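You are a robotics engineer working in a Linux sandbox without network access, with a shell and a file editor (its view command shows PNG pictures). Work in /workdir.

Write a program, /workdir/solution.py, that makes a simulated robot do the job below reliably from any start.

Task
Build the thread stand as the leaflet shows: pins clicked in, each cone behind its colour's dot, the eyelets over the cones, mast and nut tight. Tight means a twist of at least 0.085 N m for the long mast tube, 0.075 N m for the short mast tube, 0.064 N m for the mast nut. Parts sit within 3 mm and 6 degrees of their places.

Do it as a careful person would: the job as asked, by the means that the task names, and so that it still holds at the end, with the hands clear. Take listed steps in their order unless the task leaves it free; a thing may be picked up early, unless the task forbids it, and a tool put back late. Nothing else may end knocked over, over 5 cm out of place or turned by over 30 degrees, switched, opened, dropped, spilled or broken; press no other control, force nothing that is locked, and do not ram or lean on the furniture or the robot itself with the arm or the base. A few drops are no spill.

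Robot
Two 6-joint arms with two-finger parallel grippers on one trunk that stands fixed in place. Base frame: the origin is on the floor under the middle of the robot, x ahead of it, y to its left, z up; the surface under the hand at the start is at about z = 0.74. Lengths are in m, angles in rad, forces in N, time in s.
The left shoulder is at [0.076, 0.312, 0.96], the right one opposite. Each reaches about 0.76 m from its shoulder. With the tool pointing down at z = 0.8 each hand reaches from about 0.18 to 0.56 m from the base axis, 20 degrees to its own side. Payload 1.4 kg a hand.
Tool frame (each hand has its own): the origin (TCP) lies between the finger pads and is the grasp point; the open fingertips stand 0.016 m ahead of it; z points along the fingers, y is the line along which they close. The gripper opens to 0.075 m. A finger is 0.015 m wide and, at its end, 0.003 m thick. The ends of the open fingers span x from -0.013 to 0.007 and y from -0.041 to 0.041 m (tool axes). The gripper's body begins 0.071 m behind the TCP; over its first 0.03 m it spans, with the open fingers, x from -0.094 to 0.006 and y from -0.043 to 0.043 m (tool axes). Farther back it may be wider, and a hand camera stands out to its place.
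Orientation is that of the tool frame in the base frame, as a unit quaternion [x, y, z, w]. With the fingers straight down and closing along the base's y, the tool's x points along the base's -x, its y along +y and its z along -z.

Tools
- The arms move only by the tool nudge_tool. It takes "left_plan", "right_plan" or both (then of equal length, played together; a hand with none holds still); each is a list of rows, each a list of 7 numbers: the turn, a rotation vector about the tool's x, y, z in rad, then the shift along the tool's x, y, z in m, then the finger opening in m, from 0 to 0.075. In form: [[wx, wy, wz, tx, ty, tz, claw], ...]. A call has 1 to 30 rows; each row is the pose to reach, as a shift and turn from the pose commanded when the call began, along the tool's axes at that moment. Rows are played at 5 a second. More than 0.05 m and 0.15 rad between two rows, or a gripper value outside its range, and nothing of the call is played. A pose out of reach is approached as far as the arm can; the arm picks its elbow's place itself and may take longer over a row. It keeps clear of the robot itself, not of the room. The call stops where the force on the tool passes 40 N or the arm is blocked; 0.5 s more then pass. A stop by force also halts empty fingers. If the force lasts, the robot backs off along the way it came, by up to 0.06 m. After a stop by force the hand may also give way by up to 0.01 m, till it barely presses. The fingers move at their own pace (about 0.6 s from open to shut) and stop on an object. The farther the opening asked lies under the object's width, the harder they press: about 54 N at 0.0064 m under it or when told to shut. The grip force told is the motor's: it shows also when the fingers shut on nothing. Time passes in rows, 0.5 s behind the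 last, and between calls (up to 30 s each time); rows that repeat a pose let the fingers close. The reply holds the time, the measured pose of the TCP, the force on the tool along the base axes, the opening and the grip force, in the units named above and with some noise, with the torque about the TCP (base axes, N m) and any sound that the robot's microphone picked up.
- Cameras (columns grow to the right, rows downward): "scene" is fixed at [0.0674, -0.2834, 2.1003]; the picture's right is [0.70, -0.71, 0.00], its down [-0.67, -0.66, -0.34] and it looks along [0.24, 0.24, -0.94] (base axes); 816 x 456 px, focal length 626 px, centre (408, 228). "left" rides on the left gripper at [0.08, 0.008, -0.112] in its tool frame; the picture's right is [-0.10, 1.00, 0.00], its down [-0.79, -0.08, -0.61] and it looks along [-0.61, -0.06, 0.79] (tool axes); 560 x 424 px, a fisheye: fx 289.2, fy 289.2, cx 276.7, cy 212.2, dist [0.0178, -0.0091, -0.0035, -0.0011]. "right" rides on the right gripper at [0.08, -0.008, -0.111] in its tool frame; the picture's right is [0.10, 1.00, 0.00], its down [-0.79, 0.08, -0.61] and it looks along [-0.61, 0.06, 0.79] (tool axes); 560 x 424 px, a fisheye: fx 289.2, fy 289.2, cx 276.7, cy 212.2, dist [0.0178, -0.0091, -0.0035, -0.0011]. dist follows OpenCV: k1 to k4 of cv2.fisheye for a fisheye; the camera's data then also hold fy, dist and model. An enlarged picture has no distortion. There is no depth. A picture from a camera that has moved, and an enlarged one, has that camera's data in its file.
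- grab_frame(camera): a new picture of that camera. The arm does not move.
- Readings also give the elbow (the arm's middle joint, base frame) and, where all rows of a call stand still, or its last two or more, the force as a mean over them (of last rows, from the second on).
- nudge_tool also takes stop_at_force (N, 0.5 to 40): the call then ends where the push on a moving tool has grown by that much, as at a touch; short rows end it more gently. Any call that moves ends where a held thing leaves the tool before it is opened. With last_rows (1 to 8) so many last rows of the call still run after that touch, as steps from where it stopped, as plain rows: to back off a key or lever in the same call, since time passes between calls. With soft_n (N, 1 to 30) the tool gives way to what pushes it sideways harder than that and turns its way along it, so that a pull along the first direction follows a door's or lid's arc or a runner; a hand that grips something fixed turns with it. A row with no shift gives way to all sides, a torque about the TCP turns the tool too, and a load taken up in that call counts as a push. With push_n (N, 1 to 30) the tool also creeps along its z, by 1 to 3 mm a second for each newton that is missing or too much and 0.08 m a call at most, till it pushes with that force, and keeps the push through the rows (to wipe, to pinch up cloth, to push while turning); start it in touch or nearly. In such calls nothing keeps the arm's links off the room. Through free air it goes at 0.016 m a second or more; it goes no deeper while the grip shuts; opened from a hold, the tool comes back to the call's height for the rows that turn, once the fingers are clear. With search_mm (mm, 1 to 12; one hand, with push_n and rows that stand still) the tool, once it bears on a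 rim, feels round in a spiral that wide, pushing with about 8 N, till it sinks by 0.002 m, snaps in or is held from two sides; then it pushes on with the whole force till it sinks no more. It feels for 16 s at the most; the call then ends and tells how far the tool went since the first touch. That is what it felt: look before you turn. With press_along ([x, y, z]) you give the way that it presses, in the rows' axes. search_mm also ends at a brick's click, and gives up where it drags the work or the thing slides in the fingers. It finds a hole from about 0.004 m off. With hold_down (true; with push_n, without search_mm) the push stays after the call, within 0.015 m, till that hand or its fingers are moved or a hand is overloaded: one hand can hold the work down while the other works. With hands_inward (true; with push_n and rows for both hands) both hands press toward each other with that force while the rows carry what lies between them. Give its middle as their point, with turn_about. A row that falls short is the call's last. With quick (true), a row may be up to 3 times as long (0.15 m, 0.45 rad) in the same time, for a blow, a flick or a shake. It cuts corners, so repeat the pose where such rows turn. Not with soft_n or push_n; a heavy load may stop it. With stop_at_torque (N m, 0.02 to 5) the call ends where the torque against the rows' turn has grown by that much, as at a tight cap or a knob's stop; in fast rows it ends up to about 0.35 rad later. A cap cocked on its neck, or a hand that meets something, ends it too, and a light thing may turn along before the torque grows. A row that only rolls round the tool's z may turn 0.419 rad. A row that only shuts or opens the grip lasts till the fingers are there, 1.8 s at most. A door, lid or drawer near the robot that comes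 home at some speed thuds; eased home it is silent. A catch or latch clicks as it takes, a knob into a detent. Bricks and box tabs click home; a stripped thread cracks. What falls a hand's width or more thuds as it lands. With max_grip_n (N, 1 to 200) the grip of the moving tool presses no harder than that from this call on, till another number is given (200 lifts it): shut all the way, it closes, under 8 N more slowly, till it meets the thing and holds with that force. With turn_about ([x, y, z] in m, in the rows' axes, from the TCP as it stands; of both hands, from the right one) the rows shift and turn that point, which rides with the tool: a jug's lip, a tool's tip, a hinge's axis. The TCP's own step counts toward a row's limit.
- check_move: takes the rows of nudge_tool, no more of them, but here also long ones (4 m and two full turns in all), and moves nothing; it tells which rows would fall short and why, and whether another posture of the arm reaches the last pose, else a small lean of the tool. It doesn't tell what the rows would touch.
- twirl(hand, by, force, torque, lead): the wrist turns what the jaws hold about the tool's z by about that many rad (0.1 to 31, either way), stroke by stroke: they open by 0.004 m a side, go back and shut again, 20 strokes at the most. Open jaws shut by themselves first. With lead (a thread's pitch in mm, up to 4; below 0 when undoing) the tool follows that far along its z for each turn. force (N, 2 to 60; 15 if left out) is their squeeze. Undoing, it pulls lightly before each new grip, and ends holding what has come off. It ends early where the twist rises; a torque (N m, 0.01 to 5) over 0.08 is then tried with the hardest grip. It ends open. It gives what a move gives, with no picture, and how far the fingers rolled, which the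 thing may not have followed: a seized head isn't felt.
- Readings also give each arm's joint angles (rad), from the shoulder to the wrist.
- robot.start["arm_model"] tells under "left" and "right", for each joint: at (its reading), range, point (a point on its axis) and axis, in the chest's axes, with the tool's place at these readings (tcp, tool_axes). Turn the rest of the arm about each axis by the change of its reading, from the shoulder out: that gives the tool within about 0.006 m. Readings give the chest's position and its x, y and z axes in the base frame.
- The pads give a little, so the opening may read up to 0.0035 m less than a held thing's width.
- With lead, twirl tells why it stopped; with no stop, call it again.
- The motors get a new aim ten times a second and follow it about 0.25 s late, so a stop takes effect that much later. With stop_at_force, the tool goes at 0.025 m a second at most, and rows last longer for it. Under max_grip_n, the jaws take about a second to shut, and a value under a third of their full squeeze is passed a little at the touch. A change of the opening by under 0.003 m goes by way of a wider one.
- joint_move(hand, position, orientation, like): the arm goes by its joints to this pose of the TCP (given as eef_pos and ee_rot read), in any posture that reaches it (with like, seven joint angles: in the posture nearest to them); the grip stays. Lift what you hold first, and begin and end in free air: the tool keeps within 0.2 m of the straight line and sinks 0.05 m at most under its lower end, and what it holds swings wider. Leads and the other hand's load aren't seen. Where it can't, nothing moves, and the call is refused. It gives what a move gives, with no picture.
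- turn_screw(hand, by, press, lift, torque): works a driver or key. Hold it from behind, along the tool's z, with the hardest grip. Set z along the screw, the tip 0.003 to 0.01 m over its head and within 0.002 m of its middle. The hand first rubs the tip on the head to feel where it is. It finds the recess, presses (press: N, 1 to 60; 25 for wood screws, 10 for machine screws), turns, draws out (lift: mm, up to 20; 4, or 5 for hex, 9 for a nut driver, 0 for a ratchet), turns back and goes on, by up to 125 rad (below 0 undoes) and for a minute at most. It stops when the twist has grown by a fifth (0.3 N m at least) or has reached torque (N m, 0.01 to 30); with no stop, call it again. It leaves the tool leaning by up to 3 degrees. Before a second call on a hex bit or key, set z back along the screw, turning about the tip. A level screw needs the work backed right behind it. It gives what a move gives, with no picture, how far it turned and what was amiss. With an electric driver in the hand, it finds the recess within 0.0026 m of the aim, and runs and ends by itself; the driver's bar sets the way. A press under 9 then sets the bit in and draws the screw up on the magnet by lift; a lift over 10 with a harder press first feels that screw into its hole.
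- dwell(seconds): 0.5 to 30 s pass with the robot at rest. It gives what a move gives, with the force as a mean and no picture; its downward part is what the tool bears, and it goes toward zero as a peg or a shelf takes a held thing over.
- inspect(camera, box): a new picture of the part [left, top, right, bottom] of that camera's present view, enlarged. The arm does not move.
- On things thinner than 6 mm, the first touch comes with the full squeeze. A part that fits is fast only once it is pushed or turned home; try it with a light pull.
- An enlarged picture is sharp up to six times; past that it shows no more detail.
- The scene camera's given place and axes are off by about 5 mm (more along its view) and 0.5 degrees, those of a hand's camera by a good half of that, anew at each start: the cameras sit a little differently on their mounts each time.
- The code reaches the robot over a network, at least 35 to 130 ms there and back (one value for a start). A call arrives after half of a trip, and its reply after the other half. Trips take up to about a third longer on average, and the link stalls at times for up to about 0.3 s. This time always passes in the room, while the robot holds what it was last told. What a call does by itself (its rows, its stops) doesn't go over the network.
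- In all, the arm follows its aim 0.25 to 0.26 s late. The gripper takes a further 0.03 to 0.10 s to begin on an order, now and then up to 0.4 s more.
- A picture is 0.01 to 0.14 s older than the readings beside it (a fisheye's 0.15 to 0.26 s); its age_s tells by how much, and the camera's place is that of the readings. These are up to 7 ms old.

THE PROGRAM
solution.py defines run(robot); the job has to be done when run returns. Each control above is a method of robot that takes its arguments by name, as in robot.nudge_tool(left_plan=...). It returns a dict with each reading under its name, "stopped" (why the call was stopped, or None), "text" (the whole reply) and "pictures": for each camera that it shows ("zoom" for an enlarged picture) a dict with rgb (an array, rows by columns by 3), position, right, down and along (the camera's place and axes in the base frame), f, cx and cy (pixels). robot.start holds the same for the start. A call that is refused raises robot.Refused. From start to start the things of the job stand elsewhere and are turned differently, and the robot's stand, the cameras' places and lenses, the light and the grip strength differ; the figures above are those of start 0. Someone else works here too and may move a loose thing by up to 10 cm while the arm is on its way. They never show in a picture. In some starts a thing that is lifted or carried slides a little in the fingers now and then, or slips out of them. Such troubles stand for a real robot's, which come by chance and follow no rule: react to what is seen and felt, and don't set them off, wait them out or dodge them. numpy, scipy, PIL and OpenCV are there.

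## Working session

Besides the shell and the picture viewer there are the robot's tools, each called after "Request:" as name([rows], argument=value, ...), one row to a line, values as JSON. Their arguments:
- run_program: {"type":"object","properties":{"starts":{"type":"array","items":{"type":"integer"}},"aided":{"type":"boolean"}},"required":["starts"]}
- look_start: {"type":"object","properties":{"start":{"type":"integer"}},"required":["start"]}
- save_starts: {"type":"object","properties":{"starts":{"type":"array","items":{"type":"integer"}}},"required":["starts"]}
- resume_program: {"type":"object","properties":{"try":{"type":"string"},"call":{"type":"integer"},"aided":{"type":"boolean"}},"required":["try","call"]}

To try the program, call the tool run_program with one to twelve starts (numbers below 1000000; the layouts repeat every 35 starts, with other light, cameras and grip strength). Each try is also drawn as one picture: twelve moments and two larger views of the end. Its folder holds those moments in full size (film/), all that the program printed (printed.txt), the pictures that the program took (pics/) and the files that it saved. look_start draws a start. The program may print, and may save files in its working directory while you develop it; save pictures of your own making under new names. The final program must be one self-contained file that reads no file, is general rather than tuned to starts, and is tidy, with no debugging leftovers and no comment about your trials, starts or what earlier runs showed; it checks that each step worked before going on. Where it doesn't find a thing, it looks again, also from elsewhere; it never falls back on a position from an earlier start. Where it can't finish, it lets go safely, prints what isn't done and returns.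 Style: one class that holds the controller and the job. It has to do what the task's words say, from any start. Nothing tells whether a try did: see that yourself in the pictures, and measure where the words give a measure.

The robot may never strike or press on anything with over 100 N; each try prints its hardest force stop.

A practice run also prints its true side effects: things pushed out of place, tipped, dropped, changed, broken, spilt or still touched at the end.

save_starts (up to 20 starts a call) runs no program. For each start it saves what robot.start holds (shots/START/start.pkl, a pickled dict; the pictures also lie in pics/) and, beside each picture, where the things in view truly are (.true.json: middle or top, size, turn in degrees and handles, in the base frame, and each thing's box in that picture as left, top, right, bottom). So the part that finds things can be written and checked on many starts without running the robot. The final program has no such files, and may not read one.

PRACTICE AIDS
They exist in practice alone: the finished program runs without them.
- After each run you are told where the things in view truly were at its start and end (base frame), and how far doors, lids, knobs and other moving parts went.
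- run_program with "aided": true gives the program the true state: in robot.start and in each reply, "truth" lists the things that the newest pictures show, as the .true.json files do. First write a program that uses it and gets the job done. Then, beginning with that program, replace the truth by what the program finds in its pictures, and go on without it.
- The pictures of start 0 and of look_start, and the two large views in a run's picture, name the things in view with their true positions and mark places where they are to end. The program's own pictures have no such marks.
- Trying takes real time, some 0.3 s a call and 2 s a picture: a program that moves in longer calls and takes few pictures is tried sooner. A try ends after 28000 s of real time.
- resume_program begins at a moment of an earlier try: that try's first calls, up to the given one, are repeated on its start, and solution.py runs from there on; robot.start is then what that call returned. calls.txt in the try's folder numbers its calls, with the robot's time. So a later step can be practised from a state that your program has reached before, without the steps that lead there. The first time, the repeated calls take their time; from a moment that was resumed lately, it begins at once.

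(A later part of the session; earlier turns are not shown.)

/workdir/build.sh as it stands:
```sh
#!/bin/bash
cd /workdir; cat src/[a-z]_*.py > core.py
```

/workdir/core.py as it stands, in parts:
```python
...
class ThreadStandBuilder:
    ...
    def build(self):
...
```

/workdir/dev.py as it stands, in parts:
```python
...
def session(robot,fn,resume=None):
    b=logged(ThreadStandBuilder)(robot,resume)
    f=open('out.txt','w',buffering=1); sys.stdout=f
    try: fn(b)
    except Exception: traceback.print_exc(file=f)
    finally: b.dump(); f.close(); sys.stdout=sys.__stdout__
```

```bash
cd /workdir; cat src/o_job.py
```

```text
    # ------------------------------------------------------------ taking up and putting down

    def holds(self, side):
        return not self.slipped and self.gap(side) > 0.4 * HANDLING[self.arms[side].held.kind].width

    def sight(self, side, part, frame, more=()):
        """An enlarged picture of a part in a pose, with what may hide it there."""
        return self.zoom(side, [*carry(frame, SHAPES[part.kind].cloud), *more], 25), self.screens(side, [part])

    def pick_up(self, plan):
        """Takes up a part as planned, after a last look at it. True if the hand then holds it."""
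        part, side, arm = plan.part, plan.side, self.arms[plan.side]
        handling, shape, frame = HANDLING[part.kind], SHAPES[part.kind], plan.tool @ inverse(plan.grasp)
        self.park(OTHER[side])
        if not self.travel(side, plan.tool @ pose(-STAND_OFF * UP), handling.opening):
            arm.barred.append(plan.tool)
            return False
        fit = fit_shape(shape, frame, [self.sight(side, part, frame)], slides(0.0025, 0.0025, 0.001) + sways(part, 0.03))
        print('  pick', side, 'at', mm(frame[:3, 3]), 'axis', frame[:3, 2].round(2), 'fit', mm(fit.frame[:3, 3] - frame[:3, 3]), round(fit.share, 2), round(fit.seen))  #DBG
        hold = plan.grasp[2, 3] * UP
        confirmed = part.doubted is not None and np.abs((frame - part.doubted)[:3, 2:] * [1, 30]).max() < 0.18
        if fit.share > 0.3:
            frame = fit.frame if part.kind == 'arm' else shifted(frame, carry(fit.frame, hold) - carry(frame, hold))
        elif fit.seen > 10 and not confirmed:
            part.doubted = frame
            self.find_again(part, frame[:3, 3])
            return False
        part.doubted, tool = None, frame @ plan.grasp
        if self.close_in(side, tool, STAND_OFF):
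            self.play(side, [self.aim(side)] * 3, 0.0, max_grip_n=handling.squeeze)
        print('  shut', mm(self.gap(side)), self.reply[side + '_finger_force'], mm(self.tool(side)[:3, 3] - tool[:3, 3]), 'trim', mm(arm.trim), self.tr(part, frame))  #DBG
        if not 0.4 * handling.width < self.gap(side) < handling.width + 0.007:
            arm.barred.append(plan.tool)
            self.draw_back(side, handling.opening)
            self.find_again(part, frame[:3, 3])
            return False
        part.frame, part.grip, arm.held, self.slipped = frame, inverse(self.tool(side)) @ frame, part, False
        part.grip[1, 3] -= carry(part.grip, hold)[1]
        self.lift(side)
        return True

    def lift(self, side):
        """Lifts the held part until it is clear: straight up, or slanting away where it stands close under the robot's trunk."""
        part = self.arms[side].held
        under = outside(self.trunk(side), carry(part.frame, SHAPES[part.kind].cloud) + LIFT * UP).min() < 0.012
        tools = shifted(self.aim(side), np.outer([0.003, 0.01, 0.02, *np.arange(LIFT, 0.12, 0.015)], [0.6 * under, 0, 1]))
        clear = self.clearance(side, tools[3:], self.gap(side), self.surroundings(side), part) > 0.006
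        self.play(side, tools[:4 + np.argmax(clear & (self.joints_for(side, tools[3:])[1] > 0.02))])

    def draw_back(self, side, opening):
        """Eases off, opens the fingers and draws them back."""
        tool = self.tool(side)
        self.play(side, [tool])
        self.play(side, [tool] * 3 + list(tool @ pose(np.outer([-0.1, -0.3, -0.6, -1, -1], STAND_OFF * UP))), opening)

    def let_go(self, side):
        part = self.arms[side].held
        part.frame, self.arms[side].held = self.frame_of(part), None
        self.draw_back(side, HANDLING[part.kind].opening)

    def spun_grasps(self, part):
        """The grasps that the present grip on a part amounts to, as the part may be turned any way about its axis."""
        return pose(turn=about(2, np.arange(0, 1 if part.kind == 'arm' else 360, 5) * DEG)) @ inverse(part.grip)

    def set_down(self, side, frames):
        """Puts the held part down in the first of some resting poses that it can be brought to."""
        part = self.arms[side].held
        self.park(OTHER[side])
        for frame in frames:
            tools = frame @ self.spun_grasps(part)
            efforts = self.efforts(side, part, tools[None], LIFT)[0]
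            tool = tools[efforts.argmin()]
            if efforts.min() < np.inf and self.travel(side, shifted(tool, LIFT * UP)) and self.holds(side):
                depth = REST_DEPTH * (frame is part.home)
                self.come_down(side, tool @ part.grip, depth, (0.025, 0.016, 0.01, 0.006))
                spot = self.enter(side, tool @ part.grip, depth, PECKS) if depth else tool @ part.grip
                if spot is not None:
                    for height in (0.003, 0, -0.003):
                        self.feed(side, spot, height, 0)
                    self.let_go(side)
            if self.arms[side].held is None or not self.holds(side):
                return
        raise RuntimeError('there is no place to put down the %s' % part.kind)

    # ------------------------------------------------------------ bringing a part to its seat

    def stacked_at(self, seat):
        """The seated parts on a seat's axis."""
        return [part for part in self.parts if part.seat is not None and np.allclose(part.seat[:2, 3], seat[:2, 3])]

    def guide_of(self, errand):
        """The seated part that another one goes onto; None for a hole."""
        return next((part for part in self.stacked_at(errand.seat) if part.kind == errand.guide), None)

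    def find_guide(self, view, errand):
        """Where the top of a part's guide is due, and by how much a view shows it elsewhere (None if it does not show)."""
        guide, due = self.guide_of(errand), carry(self.plate, errand.seat[:3, 3] * [1, 1, 0])
        if guide is None:
            marks = carry(self.plate, MARKS)
            free = ~blocked(self.screens(view.side), view.pose[:3, 3], marks + 0.001 * UP, 0.002).any(axis=1)
            hits, pixels = measure_marks(view, [k for k in np.argsort(np.linalg.norm(marks - due, axis=1))[:4] if free[k]])
            print('   marks', view.side, list(map(int, hits)), mm(on_level(view, pixels, marks[hits, 2:]) - marks[hits]).tolist() if hits else '')  #DBG
            return due, on_level(view, pixels[0], marks[hits[0], 2]) - marks[hits[0]] if hits else None
        shape, frame = SHAPES[guide.kind], self.frame_of(guide)
        fit = fit_shape(shape, frame, [(view, self.screens(view.side, [guide]))],
                        slides(0.0025, 0.0025, 0.001) + sways(guide, 0.015))
        due = carry(frame, shape.height * UP)
        print('   guide', view.side, guide.kind, mm(carry(fit.frame, shape.height * UP) - due), round(fit.share, 2), round(fit.seen))  #DBG
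        return due, carry(fit.frame, shape.height * UP) - due if fit.share > 0.4 else None

    def look_down(self, side, errand):
        """A sight of the held part together with the mouth of its guide, and that mouth's place."""
        part, guide = self.arms[side].held or self.arms[OTHER[side]].held, self.guide_of(errand)
        mouth = carry(self.plate, errand.seat[:3, 3] + errand.depth * UP)
        top = mouth if guide is None else carry(self.frame_of(guide), SHAPES[guide.kind].height * UP)
        more = [top - 0.03 * UP] if guide else [*(top + circle(4, 0.012)), top - [0.045, 0, 0]]
        return self.sight(side, part, self.frame_of(part), more), top

    def line_up(self, side, errand):
        """Measures with both cameras how the held part stands to its guide, and corrects the grip by it.
        Gives how far off its model this arm finds the guide."""
        part, other = self.arms[side].held, OTHER[side]
        shape, frame, tool = SHAPES[part.kind], self.frame_of(part), self.tool(side)
        sight, top = self.look_down(side, errand)
        sights, (due, offset) = [sight], self.find_guide(sight[0], errand)
        if offset is not None and self.look_at([other], np.array([top, frame[:3, 3]]), [part, *self.stacked_at(errand.seat)], [sight[0].pose[:3, 3]], (15, 25, 35, 50)):
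            view, screens = self.look_down(other, errand)[0]
            seen = self.find_guide(view, errand)[1]
            if seen is not None:
                sights.append((redirected(view, due + seen, due + offset), screens))
            self.park(other)
        usual = slides(0.002, 0.002, 0.002) + sways(part, 0.03)
        pivot = np.r_[np.cross(tool[:3, 1], carry(frame, shape.middle) - tool[:3, 3]), tool[:3, 1]]
        slid = usual + [0.2 * pivot] + [[*0.006 * tool[:3, k], 0, 0, 0] for k in (0, 2)]
        fit, wide = (fit_shape(shape, frame, sights, moves) for moves in (usual, slid))
        print('   held', len(sights), *[(mm(f.frame[:3, 3] - frame[:3, 3]).tolist(), (f.frame[:2, 2] / DEG).round(1).tolist(), round(float(f.share), 2), round(f.seen)) for f in (fit, wide)], self.tr(part, fit.frame))  #DBG
        fit = wide if wide.share > fit.share + 0.1 else fit
        if fit.share > 0.3:
            part.grip = inverse(tool) @ fit.frame
        return np.zeros(3) if offset is None else offset

    def hover(self, side, errand):
        """Brings the held part over its guide. Gives its seat, turned as suits the hand, and how far above it to let go."""
        part = self.arms[side].held
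        for _ in range(4):
            grasps = self.spun_grasps(part)
            efforts, early = (row[0] for row in self.seat_efforts(side, part, errand, grasps[None]))
            k, before = efforts.argmin(), part.grip
            seat = self.plate @ errand.seat @ grasps[k] @ part.grip
            print('  hover', round(efforts[k], 2), early[k], 'heading', round(np.degrees(np.arctan2(*(seat @ inverse(before))[[0, 1], 1] * [-1, 1]))))  #DBG
            if efforts[k] == np.inf or not self.travel(side, shifted(seat, (errand.depth + HOVER) * UP) @ inverse(part.grip)) or not self.holds(side):
                break
            self.come_down(side, seat, errand.depth, (HOVER, HOVER - 0.002, HOVER - 0.004))
            seat = shifted(seat, self.line_up(side, errand))
            if apart(before, part.grip)[0] < 0.007 and np.linalg.norm(before[:3, 2] - part.grip[:3, 2]) < 4 * DEG:
                return seat, early[k]
        return None, None

    def feed(self, side, seat, height, gains):
        """Brings the held part to a height over a pose, and gives the height that it has got to."""
        arm = self.arms[side]
        self.steer(side, shifted(seat, height * UP) @ inverse(arm.held.grip), np.array(gains))
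        print('   feed', mm(height), mm(self.frame_of(arm.held)[:3, 3] - seat[:3, 3]), (self.frame_of(arm.held)[:2, 2] / DEG).round(1), self.reply[side + '_force'], mm(arm.trim))  #DBG
        return (self.frame_of(arm.held) - seat)[2, 3]

    def come_down(self, side, seat, depth, heights):
        """Lowers the held part through free air, ever more nearly over the mouth of its seat."""
        for height in heights:
            self.feed(side, seat, depth + height, (0.6, 0.6, 0.5))

    def enter(self, side, seat, depth, pecks):
        """Sets the held part down on one spot after another until it sinks into the mouth of its seat.
        Gives the seat as shifted to that spot, or None."""
        arm = self.arms[side]
        for spot in shifted(seat, pecks):
            for height in (0.005, 0.003):
                self.feed(side, spot, depth + height, (0.6, 0.6, 0))
            in_air = arm.trim
            for height in (0.001, -0.001, -0.003, -0.005):
                reached = self.feed(side, spot, depth + height, (0.5, 0.5, 0) if height > -0.002 else 0)
            if not self.holds(side):
                break
            if reached < depth - 0.0022:
                return spot
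            print('   PECK')  #DBG
            self.peek(side, arm.held)  #DBG
            arm.trim = in_air
            self.feed(side, spot, depth + 0.008, 0)
        return None

    def bear_down(self, side, tools, force):
        """Takes the tool through poses while the foot of the held part pushes down with a force."""
        arm = self.arms[side]
        angles = [pushing(arm, q, arm.held.grip[:3, 3], force) for q in self.joints_for(side, np.array(tools))[0]]
        self.play(side, true_frames(arm, np.array(angles), arm.fit)[0])

    def wiggle(self, side, tool, radius):
        """Takes the held part round a circle and twists it to and fro, as far as there is room, to free it where it binds."""
        part, phase = self.arms[side].held, np.arange(12) * np.pi / 5.5
        foot, around = (tool @ part.grip)[:3, 3], self.surroundings(side)
        for twist in np.array([0] if HANDLING[part.kind].thread else [3] if part.kind == 'arm' else [12, 8, 4]) * DEG:
            ends = swung(self.tool(side), foot, np.array([0, -twist, twist]))
            clear = self.clearance(side, ends, self.gap(side), around)
            if clear.min() > min(0.005, clear[0] - 0.001) and self.joints_for(side, ends)[1].min() > 0.01:
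                break
        print('   WIGGLE')  #DBG
        self.bear_down(side, [tool, *shifted(swung(tool, foot, twist * np.sin(2 * phase)), radius * about(2, phase)[:, :, 0]), tool], 2)

    def slide_home(self, side, seat, depth, end):
        """Lowers the held part along its guide to a height over its seat. True if it got there."""
        arm, trim = self.arms[side], self.arms[side].trim
        for height in (*np.arange(depth - 0.012, end, -0.008), end - 0.002):
            for radius in (0.002, 0.003, 0.004, None):
                reached = self.feed(side, seat, height, (0.2, 0.2, 0))
                if reached < max(height + 0.004, end + 0.002):
                    break
                arm.trim = trim
                if radius is None or not self.holds(side):
                    return False
                self.wiggle(side, shifted(seat, (reached - 0.001) * UP) @ inverse(arm.held.grip), radius)
        arm.trim = trim
        return self.holds(side)

    def press_home(self, side, seat, depth):
        """Presses the held pin into its hole, harder and harder. True if it clicked."""
        part, clicks, height, force = self.arms[side].held, self.clicks, depth - 0.005, 2
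        while force < 13 and height > -0.006 and self.clicks == clicks:
            self.bear_down(side, [shifted(seat, height * UP) @ inverse(part.grip)] * 2, force)
            reached = (self.frame_of(part) - seat)[2, 3]
            print('   press', mm(height), force, mm(self.frame_of(part)[:3, 3] - seat[:3, 3]), (self.frame_of(part)[:2, 2] / DEG).round(1), self.reply[side + '_force'])  #DBG
            height, force = min(height, reached - 0.001), force + (1 if reached < height else 2.5)
        self.feed(side, seat, height, 0)
        return self.clicks > clicks

    def lower(self, side, errand, seat, end, pecks):
        """Brings the held part from over its guide down to a height over its seat. True if it got there."""
        self.come_down(side, seat, errand.depth, (0.013, 0.01, 0.007))
        if errand.guide is None:
            due, offset = self.find_guide(self.look_down(side, errand)[0][0], errand)
            print('   second look', None if offset is None else mm(due + offset - seat[:3, 3])[:2])  #DBG
            seat = seat if offset is None else shifted(seat, (due + offset - seat[:3, 3]) * [1, 1, 0])
        seat = self.enter(side, seat, errand.depth, pecks)
        if seat is None:
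            return False
        return self.press_home(side, seat, errand.depth) if errand.kind == 'pin' else self.slide_home(side, seat, errand.depth, end)

    def mount(self, side, errand):
        """Puts the held part on its seat and lets go. Where it will not go on, it stays in the hand."""
        part = self.arms[side].held
        thread = HANDLING[part.kind].thread
        for count in (7, 7, 19, 19):
            seat, early = self.hover(side, errand)
            if seat is None:
                return
            if self.lower(side, errand, seat, thread.run if thread else early, PECKS[:count]):
                if thread:
                    self.play(side, swung(self.aim(side), seat[:3, 3], -np.arange(1, 7) * 0.13), stop_at_torque=0.2)
                self.let_go(side)
                part.seat = errand.seat
                return
            if not self.holds(side):
                return
            rise = (seat - self.frame_of(part))[2, 3] + errand.depth + HOVER
            self.play(side, shifted(self.tool(side), np.outer(np.linspace(0, rise, 6), UP)))

    def seen_at(self, side, part, frame):
        """Looks whether a part is in a pose, if need be from more sides. Gives where it is; None if it is not about there."""
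        shape, sights, best = SHAPES[part.kind], [], Record(share=0.3, frame=None)
        moves = slides(0.002, 0.002, 0.003) + sways(part, 0.02)
        for attempt in range(3):
            if attempt:
                side = self.look_at(SIDES, carry(frame, shape.middle[None]), self.stacked_at(part.seat), [view.pose[:3, 3] for view, _ in sights], (15, 25, 35, 50))
            if side:
                sights.append(self.sight(side, part, frame))
                fit = fit_views(shape, frame, sights, moves)
                best = fit if fit.share > min(best.share, 0.4) else best
                print('  seen', side, mm(fit.frame[:3, 3] - frame[:3, 3]), (spin_of(fit.frame[:3, :3] @ frame[:3, :3].T) / DEG).round(1), round(fit.share, 2), round(fit.seen), self.tr(part, frame))  #DBG
            if best.share > 0.38 and not self.amiss(part, best.frame, frame):
                break
        return best.frame

    def amiss(self, part, frame, due):
        """Whether a part that is seen in a pose has not gone all the way down, or is turned from where it belongs."""
        turn = abs(spin_of(frame[:3, :3] @ due[:3, :3].T)[2]) if part.kind == 'arm' else 0
        return frame[2, 3] - due[2, 3] > (0.0035 if HANDLING[part.kind].thread else 0.006) or turn > 2 * DEG

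    # ------------------------------------------------------------ tightening

    def tighten(self, part):
        """Turns a threaded part, stroke by stroke, until two strokes in a row end at the twist."""
        handling, plan = HANDLING[part.kind], self.plan_strokes(part)
        thread, side, seat, sights = handling.thread, plan.side, self.frame_of(part), []
        loose = shifted(seat, thread.run * UP)
        self.park(OTHER[side])
        for grasp in plan.grasps[[-1, 0]]:
            if not self.travel(side, pose(seat[:3, 3]) @ grasp @ pose(-0.035 * UP), handling.opening):
                raise RuntimeError('the %s cannot be reached for turning' % part.kind)
            self.play(side, [self.aim(side)] * 2)
            sights.append(self.sight(side, part, loose))
        fit = fit_shape(SHAPES[part.kind], loose, sights, slides(0.0025, 0.0025, 0.001) + sways(part, 0.015))
        axis = carry(fit.frame if fit.share > 0.35 else seat, handling.hold[0] * UP)[:2]
        tools = shifted(pose([*axis, seat[2, 3]]) @ plan.grasps, np.outer(np.linspace(0.0005, -0.0005, len(plan.grasps)), UP))
        print('  tighten', side, len(tools), mm(fit.frame[:3, 3] - loose[:3, 3]), round(fit.share, 2), self.tr(part, seat))  #DBG
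        turns, stops, steady = 0.0, 0, self.close_in(side, tools[0], 0.035)
        while steady and stops < (2 if turns > 0.6 * thread.turns else 4):
            self.play(side, [tools[0]] * 2, 0.0, max_grip_n=thread.squeezes[stops > 0 or int(turns > thread.turns + 0.5)])
            steady = turns < 1.6 * thread.turns + 1 and abs(self.gap(side) - handling.width) < 0.005
            if steady:
                self.play(side, tools[1:], stop_at_torque=thread.twists[stops > 0])
                stops = stops + 1 if 'torque' in str(self.reply['stopped']) else 0
                reached = apart(tools, np.broadcast_to(self.aim(side), tools.shape))[1].argmin()
                turns += apart(tools[0], tools[reached])[1] / (2 * np.pi)
                print('   stroke', reached, round(turns, 2), stops, mm(self.gap(side)), self.reply[side + '_wrist_torque'][2], self.reply[side + '_force'], mm(self.tool(side)[:3, 3] - tools[reached][:3, 3]), mm(self.arms[side].trim))  #DBG
                self.play(side, [self.aim(side)] * 2 + list(tools[reached::-1]), handling.opening)
                self.make_up(side, tools[0], 0.4)
        self.draw_back(side, handling.opening)
        if not steady or turns > 0.8 * thread.turns:
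            return steady
        frame = self.seen_at(side, part, seat)
        return frame is not None and not self.amiss(part, frame, seat)

    def locate_plate(self):
        """Measures anew where the plate stands, since turning the mast may shift it a little."""
        eyes = []
        for _ in range(3):
            side = self.look_at(SIDES, MARKS[:4], (), eyes, (45, 55, 65))
            if side:
                view = self.take(side)
                eyes.append(view.pose[:3, 3])
                hits, pixels = match_marks(view)
                hits, pixels = (hits, pixels) if hits else measure_marks(view, range(4))
                if len(hits) >= 3:
                    seen, due = on_level(view, pixels, 0), MARKS[hits]
                    turn = about(2, np.angle(np.vdot(*((points - points.mean(axis=0))[:, :2] @ [1, 1j] for points in (due, seen)))))
                    self.plate = pose(seen.mean(axis=0) - turn @ due.mean(axis=0), turn)
                    print('  plate', side, len(hits), mm(self.plate[:3, 3]), np.degrees(spin_of(turn)[2]).round(2))  #DBG
                    return

    # ------------------------------------------------------------ the job

    def fit_part(self, errand):
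        """Does one step of the leaflet, and sees to it that it worked."""
        thread = HANDLING[errand.kind].thread
        for _ in range(16):
            self.keep_watch()
            plan = self.plan([part for part in self.parts if (part.kind, part.colour) == (errand.kind, errand.colour) and part.seat is None], errand)
            part, side, arm = plan.part, plan.side, self.arms[plan.side]
            print(errand.name, 't', self.reply['t'], 'call', self.calls, side, 'lean', round(np.degrees(np.arccos(-plan.grasp[2, 2]))), round(plan.effort, 1), [mm(f[:3, 3]) for f in plan.stages[:1]], 'ROUGH' * plan.rough)  #DBG
            if not self.pick_up(plan):
                continue
            if self.holds(side) and not plan.stages:
                self.mount(side, errand)
            if arm.held and self.holds(side):
                self.set_down(side, itertools.chain(plan.stages, self.resting_places(part)))
            if arm.held or plan.rough:
                place, arm.held = self.frame_of(part)[:3, 3], None
                self.find_again(part, place)
            if part.seat is None:
                continue
            if part.kind == 'pin':
                return
            due = shifted(self.frame_of(part), (thread.run if thread else 0) * UP)
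            frame = self.seen_at(side, part, due)
            if frame is None:
                self.find_again(part, due[:3, 3])
            elif self.amiss(part, frame, due):
                part.frame, part.seat = frame, None
            elif not thread or self.tighten(part) or self.tighten(part):
                if thread:
                    self.locate_plate()
                return
            else:
                raise RuntimeError('the %s does not draw tight' % errand.name)
        raise RuntimeError('the %s does not go to its seat' % errand.name)

    def withdraw(self):
        """Puts down whatever is still held, and takes both hands clear."""
        for side, arm in self.arms.items():
            try:
                if arm.held and self.holds(side):
                    self.set_down(side, self.resting_places(arm.held))
                self.park(side)
            except (RuntimeError, self.robot.Refused) as trouble:
                print('While withdrawing: %s.' % trouble)

    def build(self):
        left_to_do = list(ERRANDS)
        try:
            self.take_stock()
            self.stocked()  #DBG
            while left_to_do:
                self.fit_part(left_to_do[0])
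                left_to_do.pop(0)
                self.checkpoint('e%d' % (len(ERRANDS) - len(left_to_do)))  #DBG
        except (RuntimeError, self.robot.Refused) as trouble:
            print('Stopped: %s. Not done: %s.' % (trouble, ', '.join(errand.name for errand in left_to_do)))
        self.withdraw()


def run(robot):
    ThreadStandBuilder(robot).build()
```

```bash
cd /workdir; cp solution.py /tmp/probe_stub.py; cat > solution.py <<'E'
import sys; sys.path.insert(0,'/workdir')
from dev import *
def run(robot): session(robot,lambda b:b.build())
E
./build.sh; rm -rf /tmp/src_027; cp -r src /tmp/src_027; df -h /workdir | tail -1
```

```text
/dev/vda        252G  4.0G   78G   5% /
```

Request:
run_program(starts=[252,267,255,259,251,247], aided=true)

```text
start 252: the program ran to its end; ended at 1812 s after 1077 calls; force stops 0; side effects: stand holder on the floor; picture: runs/027_start252/film.png
truly, at the start (base frame, m): cone holder middle [0.296, 0.369, 0.757], turned 40.0 degrees; cone holder middle [0.421, 0.362, 0.757], turned -140.0 degrees; cone holder middle [0.271, 0.168, 0.768], turned 25.0 degrees; cone holder middle [0.176, 0.321, 0.757], turned -105.0 degrees; overlock cone middle [0.345, -0.229, 0.801], turned 6.0 degrees; overlock cone middle [0.265, -0.16, 0.801], turned -90.0 degrees; overlock cone middle [0.265, -0.245, 0.801], turned -90.0 degrees; overlock cone middle [0.35, -0.16, 0.801], turned -90.0 degrees; thread guide arm middle [0.287, 0.02, 0.766], turned -90.0 degrees; spool pin middle [0.41, 0.2, 0.801], turned -90.0 degrees; spool pin middle [0.41, 0.248, 0.801], turned -90.0 degrees; spool pin middle [0.46, 0.224, 0.801], turned -90.0 degrees; spool pin middle [0.46, 0.272, 0.801], turned -90.0 degrees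; long mast tube middle [0.45, -0.16, 0.814], turned -90.0 degrees; short mast tube middle [0.45, -0.23, 0.803], turned -90.0 degrees; mast nut middle [0.48, 0.3, 0.758], turned -90.0 degrees
truly, at the end (base frame, m): cone holder middle [0.405, -0.015, 0.789], turned -30.0 degrees; cone holder middle [0.406, 0.051, 0.789], turned 152.0 degrees; cone holder middle [0.404, -0.079, 0.789], turned 45.0 degrees; cone holder middle [-0.589, 0.439, 0.017], turned -126.0 degrees; overlock cone middle [0.345, -0.229, 0.801], turned 6.0 degrees; overlock cone middle [0.265, -0.16, 0.801], turned -90.0 degrees; overlock cone middle [0.265, -0.245, 0.801], turned -90.0 degrees; overlock cone middle [0.35, -0.16, 0.801], turned -90.0 degrees; thread guide arm middle [0.287, 0.02, 0.766], turned -90.0 degrees; spool pin middle [0.404, 0.116, 0.807], turned -100.0 degrees; spool pin middle [0.406, -0.015, 0.807], turned -20.0 degrees; spool pin middle [0.406, 0.05, 0.807], turned -94.0 degrees; spool pin middle [0.404, -0.079, 0.807], turned -95.0 degrees; long mast tube middle [0.448, 0.019, 0.833], turned -90.0 degrees; short mast tube middle [0.448, 0.019, 0.936], turned -69.0 degrees; mast nut middle [0.48, 0.3, 0.758], turned -90.0 degrees

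start 267: the program ran to its end; ended at 1991 s after 1157 calls; force stops 0; side effects: none; picture: runs/027_start267/film.png
truly, at the start (base frame, m): cone holder middle [0.47, 0.327, 0.757], turned -113.0 degrees; cone holder middle [0.508, 0.235, 0.757], turned 31.0 degrees; cone holder middle [0.184, 0.301, 0.764], turned -23.0 degrees; cone holder middle [0.406, 0.308, 0.762], turned 75.0 degrees; overlock cone middle [0.3, -0.295, 0.801], turned -90.0 degrees; overlock cone middle [0.215, -0.21, 0.801], turned -90.0 degrees; overlock cone middle [0.215, -0.295, 0.801], turned -90.0 degrees; overlock cone middle [0.3, -0.21, 0.801], turned -90.0 degrees; thread guide arm middle [0.237, -0.03, 0.766], turned -90.0 degrees; spool pin middle [0.36, 0.15, 0.801], turned -90.0 degrees; spool pin middle [0.36, 0.198, 0.801], turned -90.0 degrees; spool pin middle [0.41, 0.174, 0.801], turned -90.0 degrees; spool pin middle [0.41, 0.222, 0.801], turned -90.0 degrees; long mast tube middle [0.4, -0.21, 0.814], turned -90.0 degrees; short mast tube middle [0.4, -0.28, 0.803], turned -90.0 degrees; mast nut middle [0.43, 0.25, 0.758], turned -90.0 degrees
truly, at the end (base frame, m): overlock cone middle [0.354, 0.07, 0.819], turned -105.0 degrees; overlock cone middle [0.355, 0.002, 0.819], turned -20.0 degrees; overlock cone middle [0.355, -0.062, 0.819], turned 39.0 degrees; overlock cone middle [0.355, -0.126, 0.819], turned -91.0 degrees; thread guide arm middle [0.379, -0.029, 0.971], turned -91.0 degrees; long mast tube middle [0.399, -0.029, 0.833], turned -80.0 degrees; short mast tube middle [0.399, -0.029, 0.936], turned -58.0 degrees; mast nut middle [0.399, -0.029, 0.985], turned 71.0 degrees

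start 255: the program ran to its end; ended at 1843 s after 1044 calls; force stops 0; side effects: none; picture: runs/027_start255/film.png
truly, at the start (base frame, m): cone holder middle [0.344, 0.279, 0.768], turned 49.0 degrees; cone holder middle [0.196, 0.288, 0.757], turned -167.0 degrees; cone holder middle [0.525, 0.408, 0.762], turned 124.0 degrees; cone holder middle [0.428, 0.387, 0.768], turned -95.0 degrees; overlock cone middle [0.35, -0.195, 0.801], turned -90.0 degrees; overlock cone middle [0.265, -0.11, 0.801], turned -90.0 degrees; overlock cone middle [0.265, -0.195, 0.801], turned -90.0 degrees; overlock cone middle [0.35, -0.11, 0.801], turned -90.0 degrees; thread guide arm middle [0.287, 0.07, 0.766], turned -90.0 degrees; spool pin middle [0.41, 0.25, 0.801], turned -90.0 degrees; spool pin middle [0.41, 0.298, 0.801], turned -90.0 degrees; spool pin middle [0.46, 0.274, 0.801], turned -90.0 degrees; spool pin middle [0.46, 0.322, 0.801], turned -90.0 degrees; long mast tube middle [0.45, -0.11, 0.814], turned -90.0 degrees; short mast tube middle [0.45, -0.18, 0.803], turned -90.0 degrees; mast nut middle [0.48, 0.35, 0.758], turned -90.0 degrees
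truly, at the end (base frame, m): overlock cone middle [0.404, 0.165, 0.819], turned -99.0 degrees; overlock cone middle [0.405, 0.101, 0.819], turned -69.0 degrees; overlock cone middle [0.405, 0.036, 0.819], turned -120.0 degrees; overlock cone middle [0.405, -0.029, 0.819], turned -100.0 degrees; thread guide arm middle [0.428, 0.071, 0.971], turned -94.0 degrees; long mast tube middle [0.448, 0.069, 0.833], turned -90.0 degrees; short mast tube middle [0.448, 0.069, 0.936], turned -55.0 degrees; mast nut middle [0.448, 0.069, 0.985], turned 113.0 degrees; thread stand job board middle [0.365, 0.07, 0.752], turned -90.0 degrees; thread stand base middle [0.41, 0.069, 0.767], turned -90.0 degrees

start 259: the program ran to its end; ended at 1679 s after 972 calls; force stops 0; side effects: none; picture: runs/027_start259/film.png
truly, at the start (base frame, m): cone holder middle [0.335, 0.281, 0.768], turned -54.0 degrees; cone holder middle [0.422, 0.324, 0.757], turned -61.0 degrees; cone holder middle [0.648, 0.285, 0.757], turned 166.0 degrees; cone holder middle [0.294, 0.174, 0.757], turned 34.0 degrees; overlock cone middle [0.463, -0.294, 0.801], turned 73.0 degrees; overlock cone middle [0.365, -0.21, 0.801], turned -90.0 degrees; overlock cone middle [0.365, -0.295, 0.801], turned -90.0 degrees; overlock cone middle [0.45, -0.21, 0.801], turned -90.0 degrees; thread guide arm middle [0.387, -0.03, 0.766], turned -90.0 degrees; spool pin middle [0.51, 0.15, 0.801], turned -90.0 degrees; spool pin middle [0.51, 0.198, 0.801], turned -90.0 degrees; spool pin middle [0.56, 0.174, 0.801], turned -90.0 degrees; spool pin middle [0.56, 0.222, 0.801], turned -90.0 degrees; long mast tube middle [0.55, -0.21, 0.814], turned -90.0 degrees; short mast tube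 middle [0.55, -0.28, 0.803], turned -90.0 degrees; mast nut middle [0.58, 0.25, 0.758], turned -90.0 degrees
truly, at the end (base frame, m): cone holder middle [0.503, 0.067, 0.789], turned 36.0 degrees; overlock cone middle [0.504, 0.068, 0.819], turned 58.0 degrees; overlock cone middle [0.502, 0.001, 0.819], turned -70.0 degrees; overlock cone middle [0.504, -0.064, 0.819], turned -85.0 degrees; overlock cone middle [0.504, -0.129, 0.819], turned -100.0 degrees; thread guide arm middle [0.527, -0.031, 0.971], turned -90.0 degrees; spool pin middle [0.503, 0.067, 0.806], turned -109.0 degrees; long mast tube middle [0.547, -0.031, 0.833], turned -80.0 degrees; short mast tube middle [0.547, -0.031, 0.936], turned -67.0 degrees; mast nut middle [0.547, -0.031, 0.985], turned 94.0 degrees

start 251: the program ran to its end; ended at 1708 s after 1012 calls; force stops 0; side effects: none; picture: runs/027_start251/film.png
truly, at the start (base frame, m): cone holder middle [0.453, 0.375, 0.757], turned -141.0 degrees; cone holder middle [0.297, 0.229, 0.768], turned 27.0 degrees; cone holder middle [0.328, 0.359, 0.762], turned -45.0 degrees; cone holder middle [0.229, 0.09, 0.757], turned -65.0 degrees; overlock cone middle [0.4, -0.245, 0.801], turned -90.0 degrees; overlock cone middle [0.315, -0.16, 0.801], turned -90.0 degrees; overlock cone middle [0.315, -0.245, 0.801], turned -90.0 degrees; overlock cone middle [0.4, -0.16, 0.801], turned -90.0 degrees; thread guide arm middle [0.337, 0.02, 0.766], turned -90.0 degrees; spool pin middle [0.46, 0.2, 0.801], turned -90.0 degrees; spool pin middle [0.46, 0.248, 0.801], turned -90.0 degrees; spool pin middle [0.51, 0.224, 0.801], turned -90.0 degrees; spool pin middle [0.51, 0.272, 0.801], turned -90.0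 degrees; long mast tube middle [0.5, -0.16, 0.814], turned -90.0 degrees; short mast tube middle [0.5, -0.23, 0.803], turned -90.0 degrees; mast nut middle [0.529, 0.316, 0.758], turned -27.0 degrees
truly, at the end (base frame, m): cone holder middle [0.463, 0.054, 0.789], turned -89.0 degrees; cone holder middle [0.466, -0.074, 0.789], turned 23.0 degrees; cone holder middle [0.465, -0.011, 0.789], turned -117.0 degrees; cone holder middle [-0.043, 0.214, 0.062], turned 47.0 degrees; overlock cone middle [0.4, -0.245, 0.801], turned -90.0 degrees; overlock cone middle [0.315, -0.16, 0.801], turned -90.0 degrees; overlock cone middle [0.315, -0.245, 0.801], turned -90.0 degrees; overlock cone middle [0.4, -0.16, 0.801], turned -90.0 degrees; thread guide arm middle [0.337, 0.02, 0.766], turned -90.0 degrees; spool pin middle [0.461, 0.12, 0.808], turned -98.0 degrees; spool pin middle [0.464, -0.011, 0.807], turned -23.0 degrees; spool pin middle [0.463, 0.055, 0.807], turned -87.0 degrees; spool pin middle [0.465, -0.074, 0.807], turned -93.0 degrees; long mast tube middle [0.508, 0.023, 0.833], turned -79.0 degrees; short mast tube middle [0.508, 0.023, 0.936], turned -102.0 degrees; mast nut middle [0.529, 0.316, 0.758], turned -27.0 degrees

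start 247: the program ran to its end; ended at 1715 s after 1005 calls; force stops 0; side effects: none; picture: runs/027_start247/film.png
truly, at the start (base frame, m): cone holder middle [0.399, 0.019, 0.768], turned 16.0 degrees; cone holder middle [0.295, 0.128, 0.757], turned -2.0 degrees; cone holder middle [0.549, 0.21, 0.762], turned -19.0 degrees; cone holder middle [0.353, 0.125, 0.768], turned 23.0 degrees; overlock cone middle [0.45, -0.395, 0.801], turned -90.0 degrees; overlock cone middle [0.365, -0.31, 0.801], turned -90.0 degrees; overlock cone middle [0.365, -0.395, 0.801], turned -90.0 degrees; overlock cone middle [0.45, -0.31, 0.801], turned -90.0 degrees; thread guide arm middle [0.387, -0.13, 0.766], turned -90.0 degrees; spool pin middle [0.51, 0.05, 0.801], turned -90.0 degrees; spool pin middle [0.51, 0.098, 0.801], turned -90.0 degrees; spool pin middle [0.56, 0.074, 0.801], turned -90.0 degrees; spool pin middle [0.56, 0.122, 0.801], turned -90.0 degrees; long mast tube middle [0.55, -0.31, 0.814], turned -90.0 degrees; short mast tube middle [0.55, -0.38, 0.803], turned -90.0 degrees; mast nut middle [0.58, 0.15, 0.758], turned -90.0 degrees
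truly, at the end (base frame, m): overlock cone middle [0.505, -0.033, 0.819], turned -90.0 degrees; overlock cone middle [0.505, -0.099, 0.819], turned -99.0 degrees; overlock cone middle [0.505, -0.163, 0.819], turned -70.0 degrees; overlock cone middle [0.504, -0.227, 0.819], turned -30.0 degrees; thread guide arm middle [0.527, -0.13, 0.971], turned -93.0 degrees; long mast tube middle [0.547, -0.131, 0.833], turned -70.0 degrees; short mast tube middle [0.547, -0.131, 0.936], turned -76.0 degrees; mast nut middle [0.547, -0.131, 0.985], turned -171.0 degrees; thread stand job board middle [0.465, -0.13, 0.752], turned -90.0 degrees; thread stand base middle [0.509, -0.131, 0.767], turned -90.0 degrees
```

```bash
cd /workdir; cat /tmp/s.py; for s in 252 251; do echo == $s; grep -v "feed\|stroke\|  press\|marks\|watch" runs/027_start$s/out.txt | awk '/CHECKPOINT e6/{p=1} p' | cut -c1-220 | tail -n 110; done
```

```text
import re,sys,glob
for f in sys.argv[1:]:
    print(f); cur=None; out=[]
    for l in open(f):
        if re.match(r'^[a-z].* t \d',l) and 'call' in l: out.append([l.split(' t ')[0],''])
        elif l.startswith('  hover') and out: out[-1][1]+=' |h%s '%l.split()[-1]; last=None
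        elif l.startswith('   held') and out: out[-1][1]+='v'+l.split()[1]+' '
        elif l.startswith('   feed') and out:
            m=re.match(r'   feed (\S+) (\S*) ?\[(.*?)\]',l); h=m.group(1)
            if h==last and not m.group(2): out[-1][1]+='W'
            last=h
        elif 'heard' in l and out: out[-1][1]+='S'
    print('   '+'; '.join(a+b for a,b in out))
== 252
CHECKPOINT e6 call 667 t 1121.6 cpu 158
holder t 1125.2 call 670 right lean 38 2.1 [] 
  pick right at [-135.5  147.3  -15.2] axis [0.02 0.03 1.  ] fit [-0.8 -0.  -1.6] 0.31 71
  shut 35.4 27.3 [ 0.2  0.2 -0.3] trim [ 0.6  0.4 -0.9] TRUE [ 2.3  1.  -1.1] tilt 0 yaw 25
  hover 0.99 0.0 heading 90
   guide right pin [0.8 0.5 0.1] 0.57 54
   guide left pin [ 1.1 -0.3  0.7] 0.62 68
   held 2 ([0.7, 2.4, -0.5], [-0.4, -1.3], 0.63, 98) ([0.7, 2.4, -0.5], [-0.4, -1.3], 0.63, 98) TRUE [-1.4 -1.2 -1. ] tilt 2 yaw 45
  seen right [ 1.4 -0.6  1.6] [-0.  -0.5 -0. ] 0.6 60 TRUE [-1.  -1.1  0.2] tilt 1 yaw 45
CHECKPOINT e7 call 712 t 1183.6 cpu 166
holder t 1188.1 call 715 left lean 45 2.9 [] 
  pick left at [-106.8  348.7  -29. ] axis [ 0. -0.  1.] fit [-0.   0.3  0.8] 0.22 68
   cand holder None [-108.  348.  -12.] 0 0.71 TRUE [-1.   1.2  0.2] tilt 0 yaw 40
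holder t 1213.6 call 729 left lean 45 3.1 [] 
  pick left at [-108.   347.8  -29. ] axis [ 0. -0.  1.] fit [-5.   4.5  1.1] 0.38 70
  shut 33.9 26.2 [-0.4 -0.2 -0.5] trim [-5.6 -3.9 -1.8] TRUE [ 3.6 -2.9 -0.9] tilt 0 yaw 39
  hover 1.62 0.0 heading 0
   guide left pin [ 1.  -2.7  0.5] 0.65 56
   guide right pin [0.6 0.3 0.4] 0.51 26
   held 2 ([-3.6, 0.4, 5.4], [-0.2, -1.3], 0.64, 101) ([-3.6, 0.3, 5.4], [-0.1, -1.4], 0.65, 92) TRUE [-1.5 -0.1 -3.1] tilt 2 yaw -30
   PECK
  seen left [1.8 0.8 3.7] [ 1.7  2.5 -0. ] 0.67 60 TRUE [ 0.9 -2.1  0.2] tilt 3 yaw -30
CHECKPOINT e8 call 777 t 1275.9 cpu 180
holder t 1280.5 call 780 left lean 52 3.2 [] 
  pick left at [ 19.2 341.6 -30.3] axis [0.02 0.01 1.  ] fit [-5.   3.6  0.9] 0.45 68
  shut 33.1 29.4 [ 0.2 -0.9 -0.9] trim [-5.  -3.2 -3. ] TRUE [ 2.9 -3.3  0.6] tilt 0 yaw -140
  hover 1.18 0.0 heading 0
   guide left pin [ 0.6 -0.4  0.6] 0.74 54
   guide right pin [ 0.2 -1.  -0.5] 0.57 63
   held 2 ([-2.7, 0.5, 2.0], [-0.5, -1.6], 0.68, 81) ([-2.5, 0.9, 2.2], [-0.7, -2.4], 0.64, 85) TRUE [-1.3 -1.5 -2.7] tilt 2 yaw 151
  seen left [-2.   1.8  5.7] [1.  2.2 0. ] 0.74 58 TRUE [ 1.7 -1.1  0.2] tilt 2 yaw 152
CHECKPOINT e9 call 820 t 1334.5 cpu 187
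holder t 1338.1 call 823 left lean 123 2.3 [array([-93.8, 186.7,   2.5])] ROUGH
  pick left at [-211.3  298.5   -8.5] axis [-0.96  0.2  -0.18] fit [-3.7 -1.8 -0.1] 0.14 69
   cand holder None [-228.  301.  -12.] 99 0.47 TRUE [-1.2 -0.1 -0.3] tilt 97 yaw -105
    closer ('left', 'right') 0 [-227.8  301.1  -11.7] 98 0.00 TRUE [-1.2 -0.1 -0.3] tilt 97 yaw -105
   cand holder None [-228.  301.  -11.] 102 0.56 TRUE [-1.2 -0.3 -0.8] tilt 97 yaw -105
    closer ('left', 'right') 0 [-227.8  301.3  -11.2] 102 0.00 TRUE [-1.2 -0.3 -0.8] tilt 97 yaw -105
holder t 1444.3 call 876 left lean 125 2.3 [array([-93.9, 186.5,   3.4])] ROUGH
  pick left at [-211.7  297.8   -7.6] axis [-0.95  0.21 -0.22] fit [-4.  -0.9 -0.9] 0.12 71
   heard thud, thud call 887
  shut 0.0 13.3 [-2.5 -1.3  1.3] trim [-5.4 -1.2 -3.1] TRUE [ 228.8 -270.3   31.2] tilt 2 yaw 152
   cand holder None [ -66. -216.   -1.] 100 0.39 TRUE [ 65.3 116.5  20.5] tilt 1 yaw 45
    closer ('left', 'right') 0 [ -66.3 -215.5   -0.5] 100 0.00 TRUE [ 65.3 116.5  20.5] tilt 1 yaw 45
   cand holder None [ -65. -216.   -1.] 0 0.37 TRUE [ 64.  116.7  21.2] tilt 1 yaw 45
    closer ('left', 'right') 0 [ -65.  -215.7   -1.2] 0 0.00 TRUE [ 64.  116.7  21.2] tilt 1 yaw 45
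   cand holder None [-144. -231.   -0.] 177 0.34 TRUE [143.5 132.2  20.5] tilt 1 yaw 45
    closer ('left', 'right') 0 [-144.5 -231.2   -0.5] 176 0.00 TRUE [143.5 132.2  20.5] tilt 1 yaw 45
   cand holder None [ -53. -219.   -0.] 103 0.38 TRUE [ 51.6 119.9  20.5] tilt 1 yaw 45
    closer ('left', 'right') 0 [ -52.6 -218.9   -0.5] 103 0.00 TRUE [ 51.6 119.9  20.5] tilt 1 yaw 45
   cand holder None [-135. -233.    6.] 41 0.31 TRUE [133.8 134.2  14.4] tilt 1 yaw 45
    closer ('left', 'right') 0 [-134.8 -233.2    5.6] 41 0.00 TRUE [133.8 134.2  14.4] tilt 1 yaw 45
   cand holder None [ -54. -218.    1.] 108 0.38 TRUE [ 53.1 118.7  19.4] tilt 1 yaw 45
    closer ('left', 'right') 0 [ -54.1 -217.7    0.6] 108 0.00 TRUE [ 53.1 118.7  19.4] tilt 1 yaw 45
Stopped: a holder is not to be found. Not done: holder, blue cone, red cone, green cone, yellow cone, arm, nut.
== 251
CHECKPOINT e6 call 543 t 933.5 cpu 132
holder t 937.1 call 546 right lean 38 2.5 [] 
  pick right at [-157.   209.4  -18. ] axis [-0. -0.  1.] fit [-1.7  3.1  0.6] 0.28 70
   cand holder None [-166.  211.    6.] 28 0.51 TRUE [ 8.1 -2.4 -6.7] tilt 0 yaw 27
    closer ['left'] 3 [-158.5  209.9    3. ] 3 0.37 TRUE [ 0.5 -0.9 -4. ] tilt 0 yaw 27
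holder t 978.3 call 567 right lean 38 2.4 [] 
  pick right at [-158.9  211.1  -13.8] axis [ 0.02 -0.07  1.  ] fit [ 1.6 -2.5 -0.1] 0.58 69
  shut 34.5 28.3 [ 0.1  1.4 -1.2] trim [-6.9  0.   0.9] TRUE [ 1.   1.1 -4. ] tilt 0 yaw 26
  hover 1.15 0.0 heading 96
   guide right pin [-0.1  2.   0.3] 0.54 55
   guide left pin [ 0.2 -0.4  0. ] 0.69 63
   held 2 ([-0.1, 1.8, -1.4], [-0.3, 3.6], 0.7, 98) ([-0.1, 1.8, -1.4], [-0.3, 3.6], 0.7, 97) TRUE [-2.8 -2.2 -0.7] tilt 5 yaw 22
  seen right [0.8 1.7 0.1] [ 0.6 -0.6  0. ] 0.55 61 TRUE [-2.2  1.7  0.2] tilt 2 yaw 23
CHECKPOINT e7 call 609 t 1036.9 cpu 154
holder t 1041.5 call 612 left lean 52 2.6 [] 
  pick left at [-128.2  334.6  -20.6] axis [0.03 0.32 0.95] fit [ 2.2 -1.4  0.7] 0.56 66
  shut 34.8 26.2 [-0.8  0.8  0.1] trim [-0.1  3.   1.4] TRUE [-1.1  1.3 -2.4] tilt 20 yaw -43
  hover 1.86 0.015 heading 2
   guide left pin [ 0.4 -0.9  0.2] 0.68 51
   guide right pin [-1.4  0.5  0.9] 0.6 39
   held 2 ([3.0, 1.3, 0.4], [0.9, -4.1], 0.63, 97) ([3.4, 0.8, 0.6], [0.3, -3.6], 0.67, 99) TRUE [-4.  -0.  -0.4] tilt 4 yaw -127
  hover 1.66 0.0 heading 12
   guide left pin [ 0.6 -0.8  0.3] 0.8 51
   guide right pin [-2.1 -3.2  0. ] 0.47 45
   held 2 ([1.3, 0.1, 0.4], [-1.5, 0.2], 0.69, 91) ([1.1, 0.1, 0.4], [-1.0, 0.3], 0.65, 97) TRUE [-5.4  0.1 -1.2] tilt 2 yaw -118
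  seen left [ 0.  -1.4  1.3] [ 0.5 -0.4  0. ] 0.83 58 TRUE [-1.5 -0.3  0.2] tilt 1 yaw -117
CHECKPOINT e8 call 660 t 1108.5 cpu 161
holder t 1113.1 call 663 left lean 52 2.6 [] 
  pick left at [ -1.3 356.7 -29. ] axis [0. 0. 1.] fit [-0.1  1.3 -0.6] 0.68 68
  shut 33.8 27.8 [-0.2  0.8 -1.1] trim [ 0.3  1.1 -2.3] TRUE [-0.1 -1.7  0.7] tilt 0 yaw -141
  hover 1.17 0.0 heading 2
   guide left pin [ 0.9 -0.6  0.5] 0.75 53
   guide right pin [-0.8 -1.3  0.5] 0.66 29
   held 2 ([-0.4, 0.2, 0.6], [0.6, 0.7], 0.81, 84) ([-0.4, 0.2, 0.6], [0.6, 0.7], 0.81, 84) TRUE [-3.2  1.2 -0.4] tilt 1 yaw -89
  seen left [ 1.5 -1.4 -0.1] [-0.1  0.2 -0. ] 0.8 57 TRUE [-1.8 -0.3  0.2] tilt 0 yaw -89
CHECKPOINT e9 call 704 t 1166.8 cpu 166
holder t 1170.2 call 707 right lean 135 9.4 [array([-110. ,  173.3,    1.3])] 
  pick right at [-209.    69.8   -6.6] axis [-0.95  0.16 -0.25] fit [-0.2 -0.2  0.5] 0.23 51
   cand holder None [-219.   73.   -6.] 21 0.49 TRUE [-7.1 -2.9 -5.5] tilt 97 yaw -65
    closer ['left'] 3 [-220.2   72.6   -6.2] 16 0.16 TRUE [-5.8 -2.6 -5.8] tilt 97 yaw -65
   cand holder None [-224.   72.  -11.] 107 0.5 TRUE [-2.1 -1.6 -1.5] tilt 97 yaw -65
    closer ['right'] 3 [-225.7   71.3  -10.2] 98 0.25 TRUE [-0.3 -1.3 -1.8] tilt 97 yaw -65
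holder t 1305.1 call 781 right lean 135 9.4 [array([-110. ,  173.3,    1.3])] 
  pick right at [-208.    68.9   -5.5] axis [-0.94  0.16 -0.3 ] fit [-2.   0.9 -0.3] 0.24 49
   !! call 789 right hand out of reach, approached as far as the arm can: row 1 (row 1: the arm would meet the robot's body; short by 0.006 m and 0.0 rad)
  shut 53.5 0.1 [ 5.2 -1.1 10.6] trim [-5.6 -0.8  2.4] TRUE [-2.1 -1.6 -1.5] tilt 97 yaw -65
   !! call 790 right hand out of reach, approached as far as the arm can: row 1 (row 1: the arm would meet the robot's body; short by 0.005 m and 0.0 rad)
   !! call 791 right hand out of reach, approached as far as the arm can: row 1 (row 1: the arm would meet the robot's body; short by 0.005 m and 0.0 rad)
   cand holder None [-224.   71.  -11.] 103 0.45 TRUE [-2.  -1.1 -0.8] tilt 97 yaw -65
    closer ['left'] 3 [-225.2   70.4   -9.5] 99 0.30 TRUE [-0.8 -0.4 -2.5] tilt 97 yaw -65
holder t 1368.5 call 814 right lean 134 1.6 [array([-93.6, 187.5,   2.3])] ROUGH
  pick right at [-208.8   68.    -6.6] axis [-0.97  0.15 -0.17] fit [1.7 2.2 0.6] 0.44 59
   heard thud call 824
  shut 0.0 43.6 [-1.2 -0.4 -1. ] trim [-0.  -1.  -0.8] TRUE [231.6 -38.4  28.1] tilt 0 yaw -89
Stopped: a holder is not to be found. Not done: holder, blue cone, red cone, green cone, yellow cone, arm, nut.
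```

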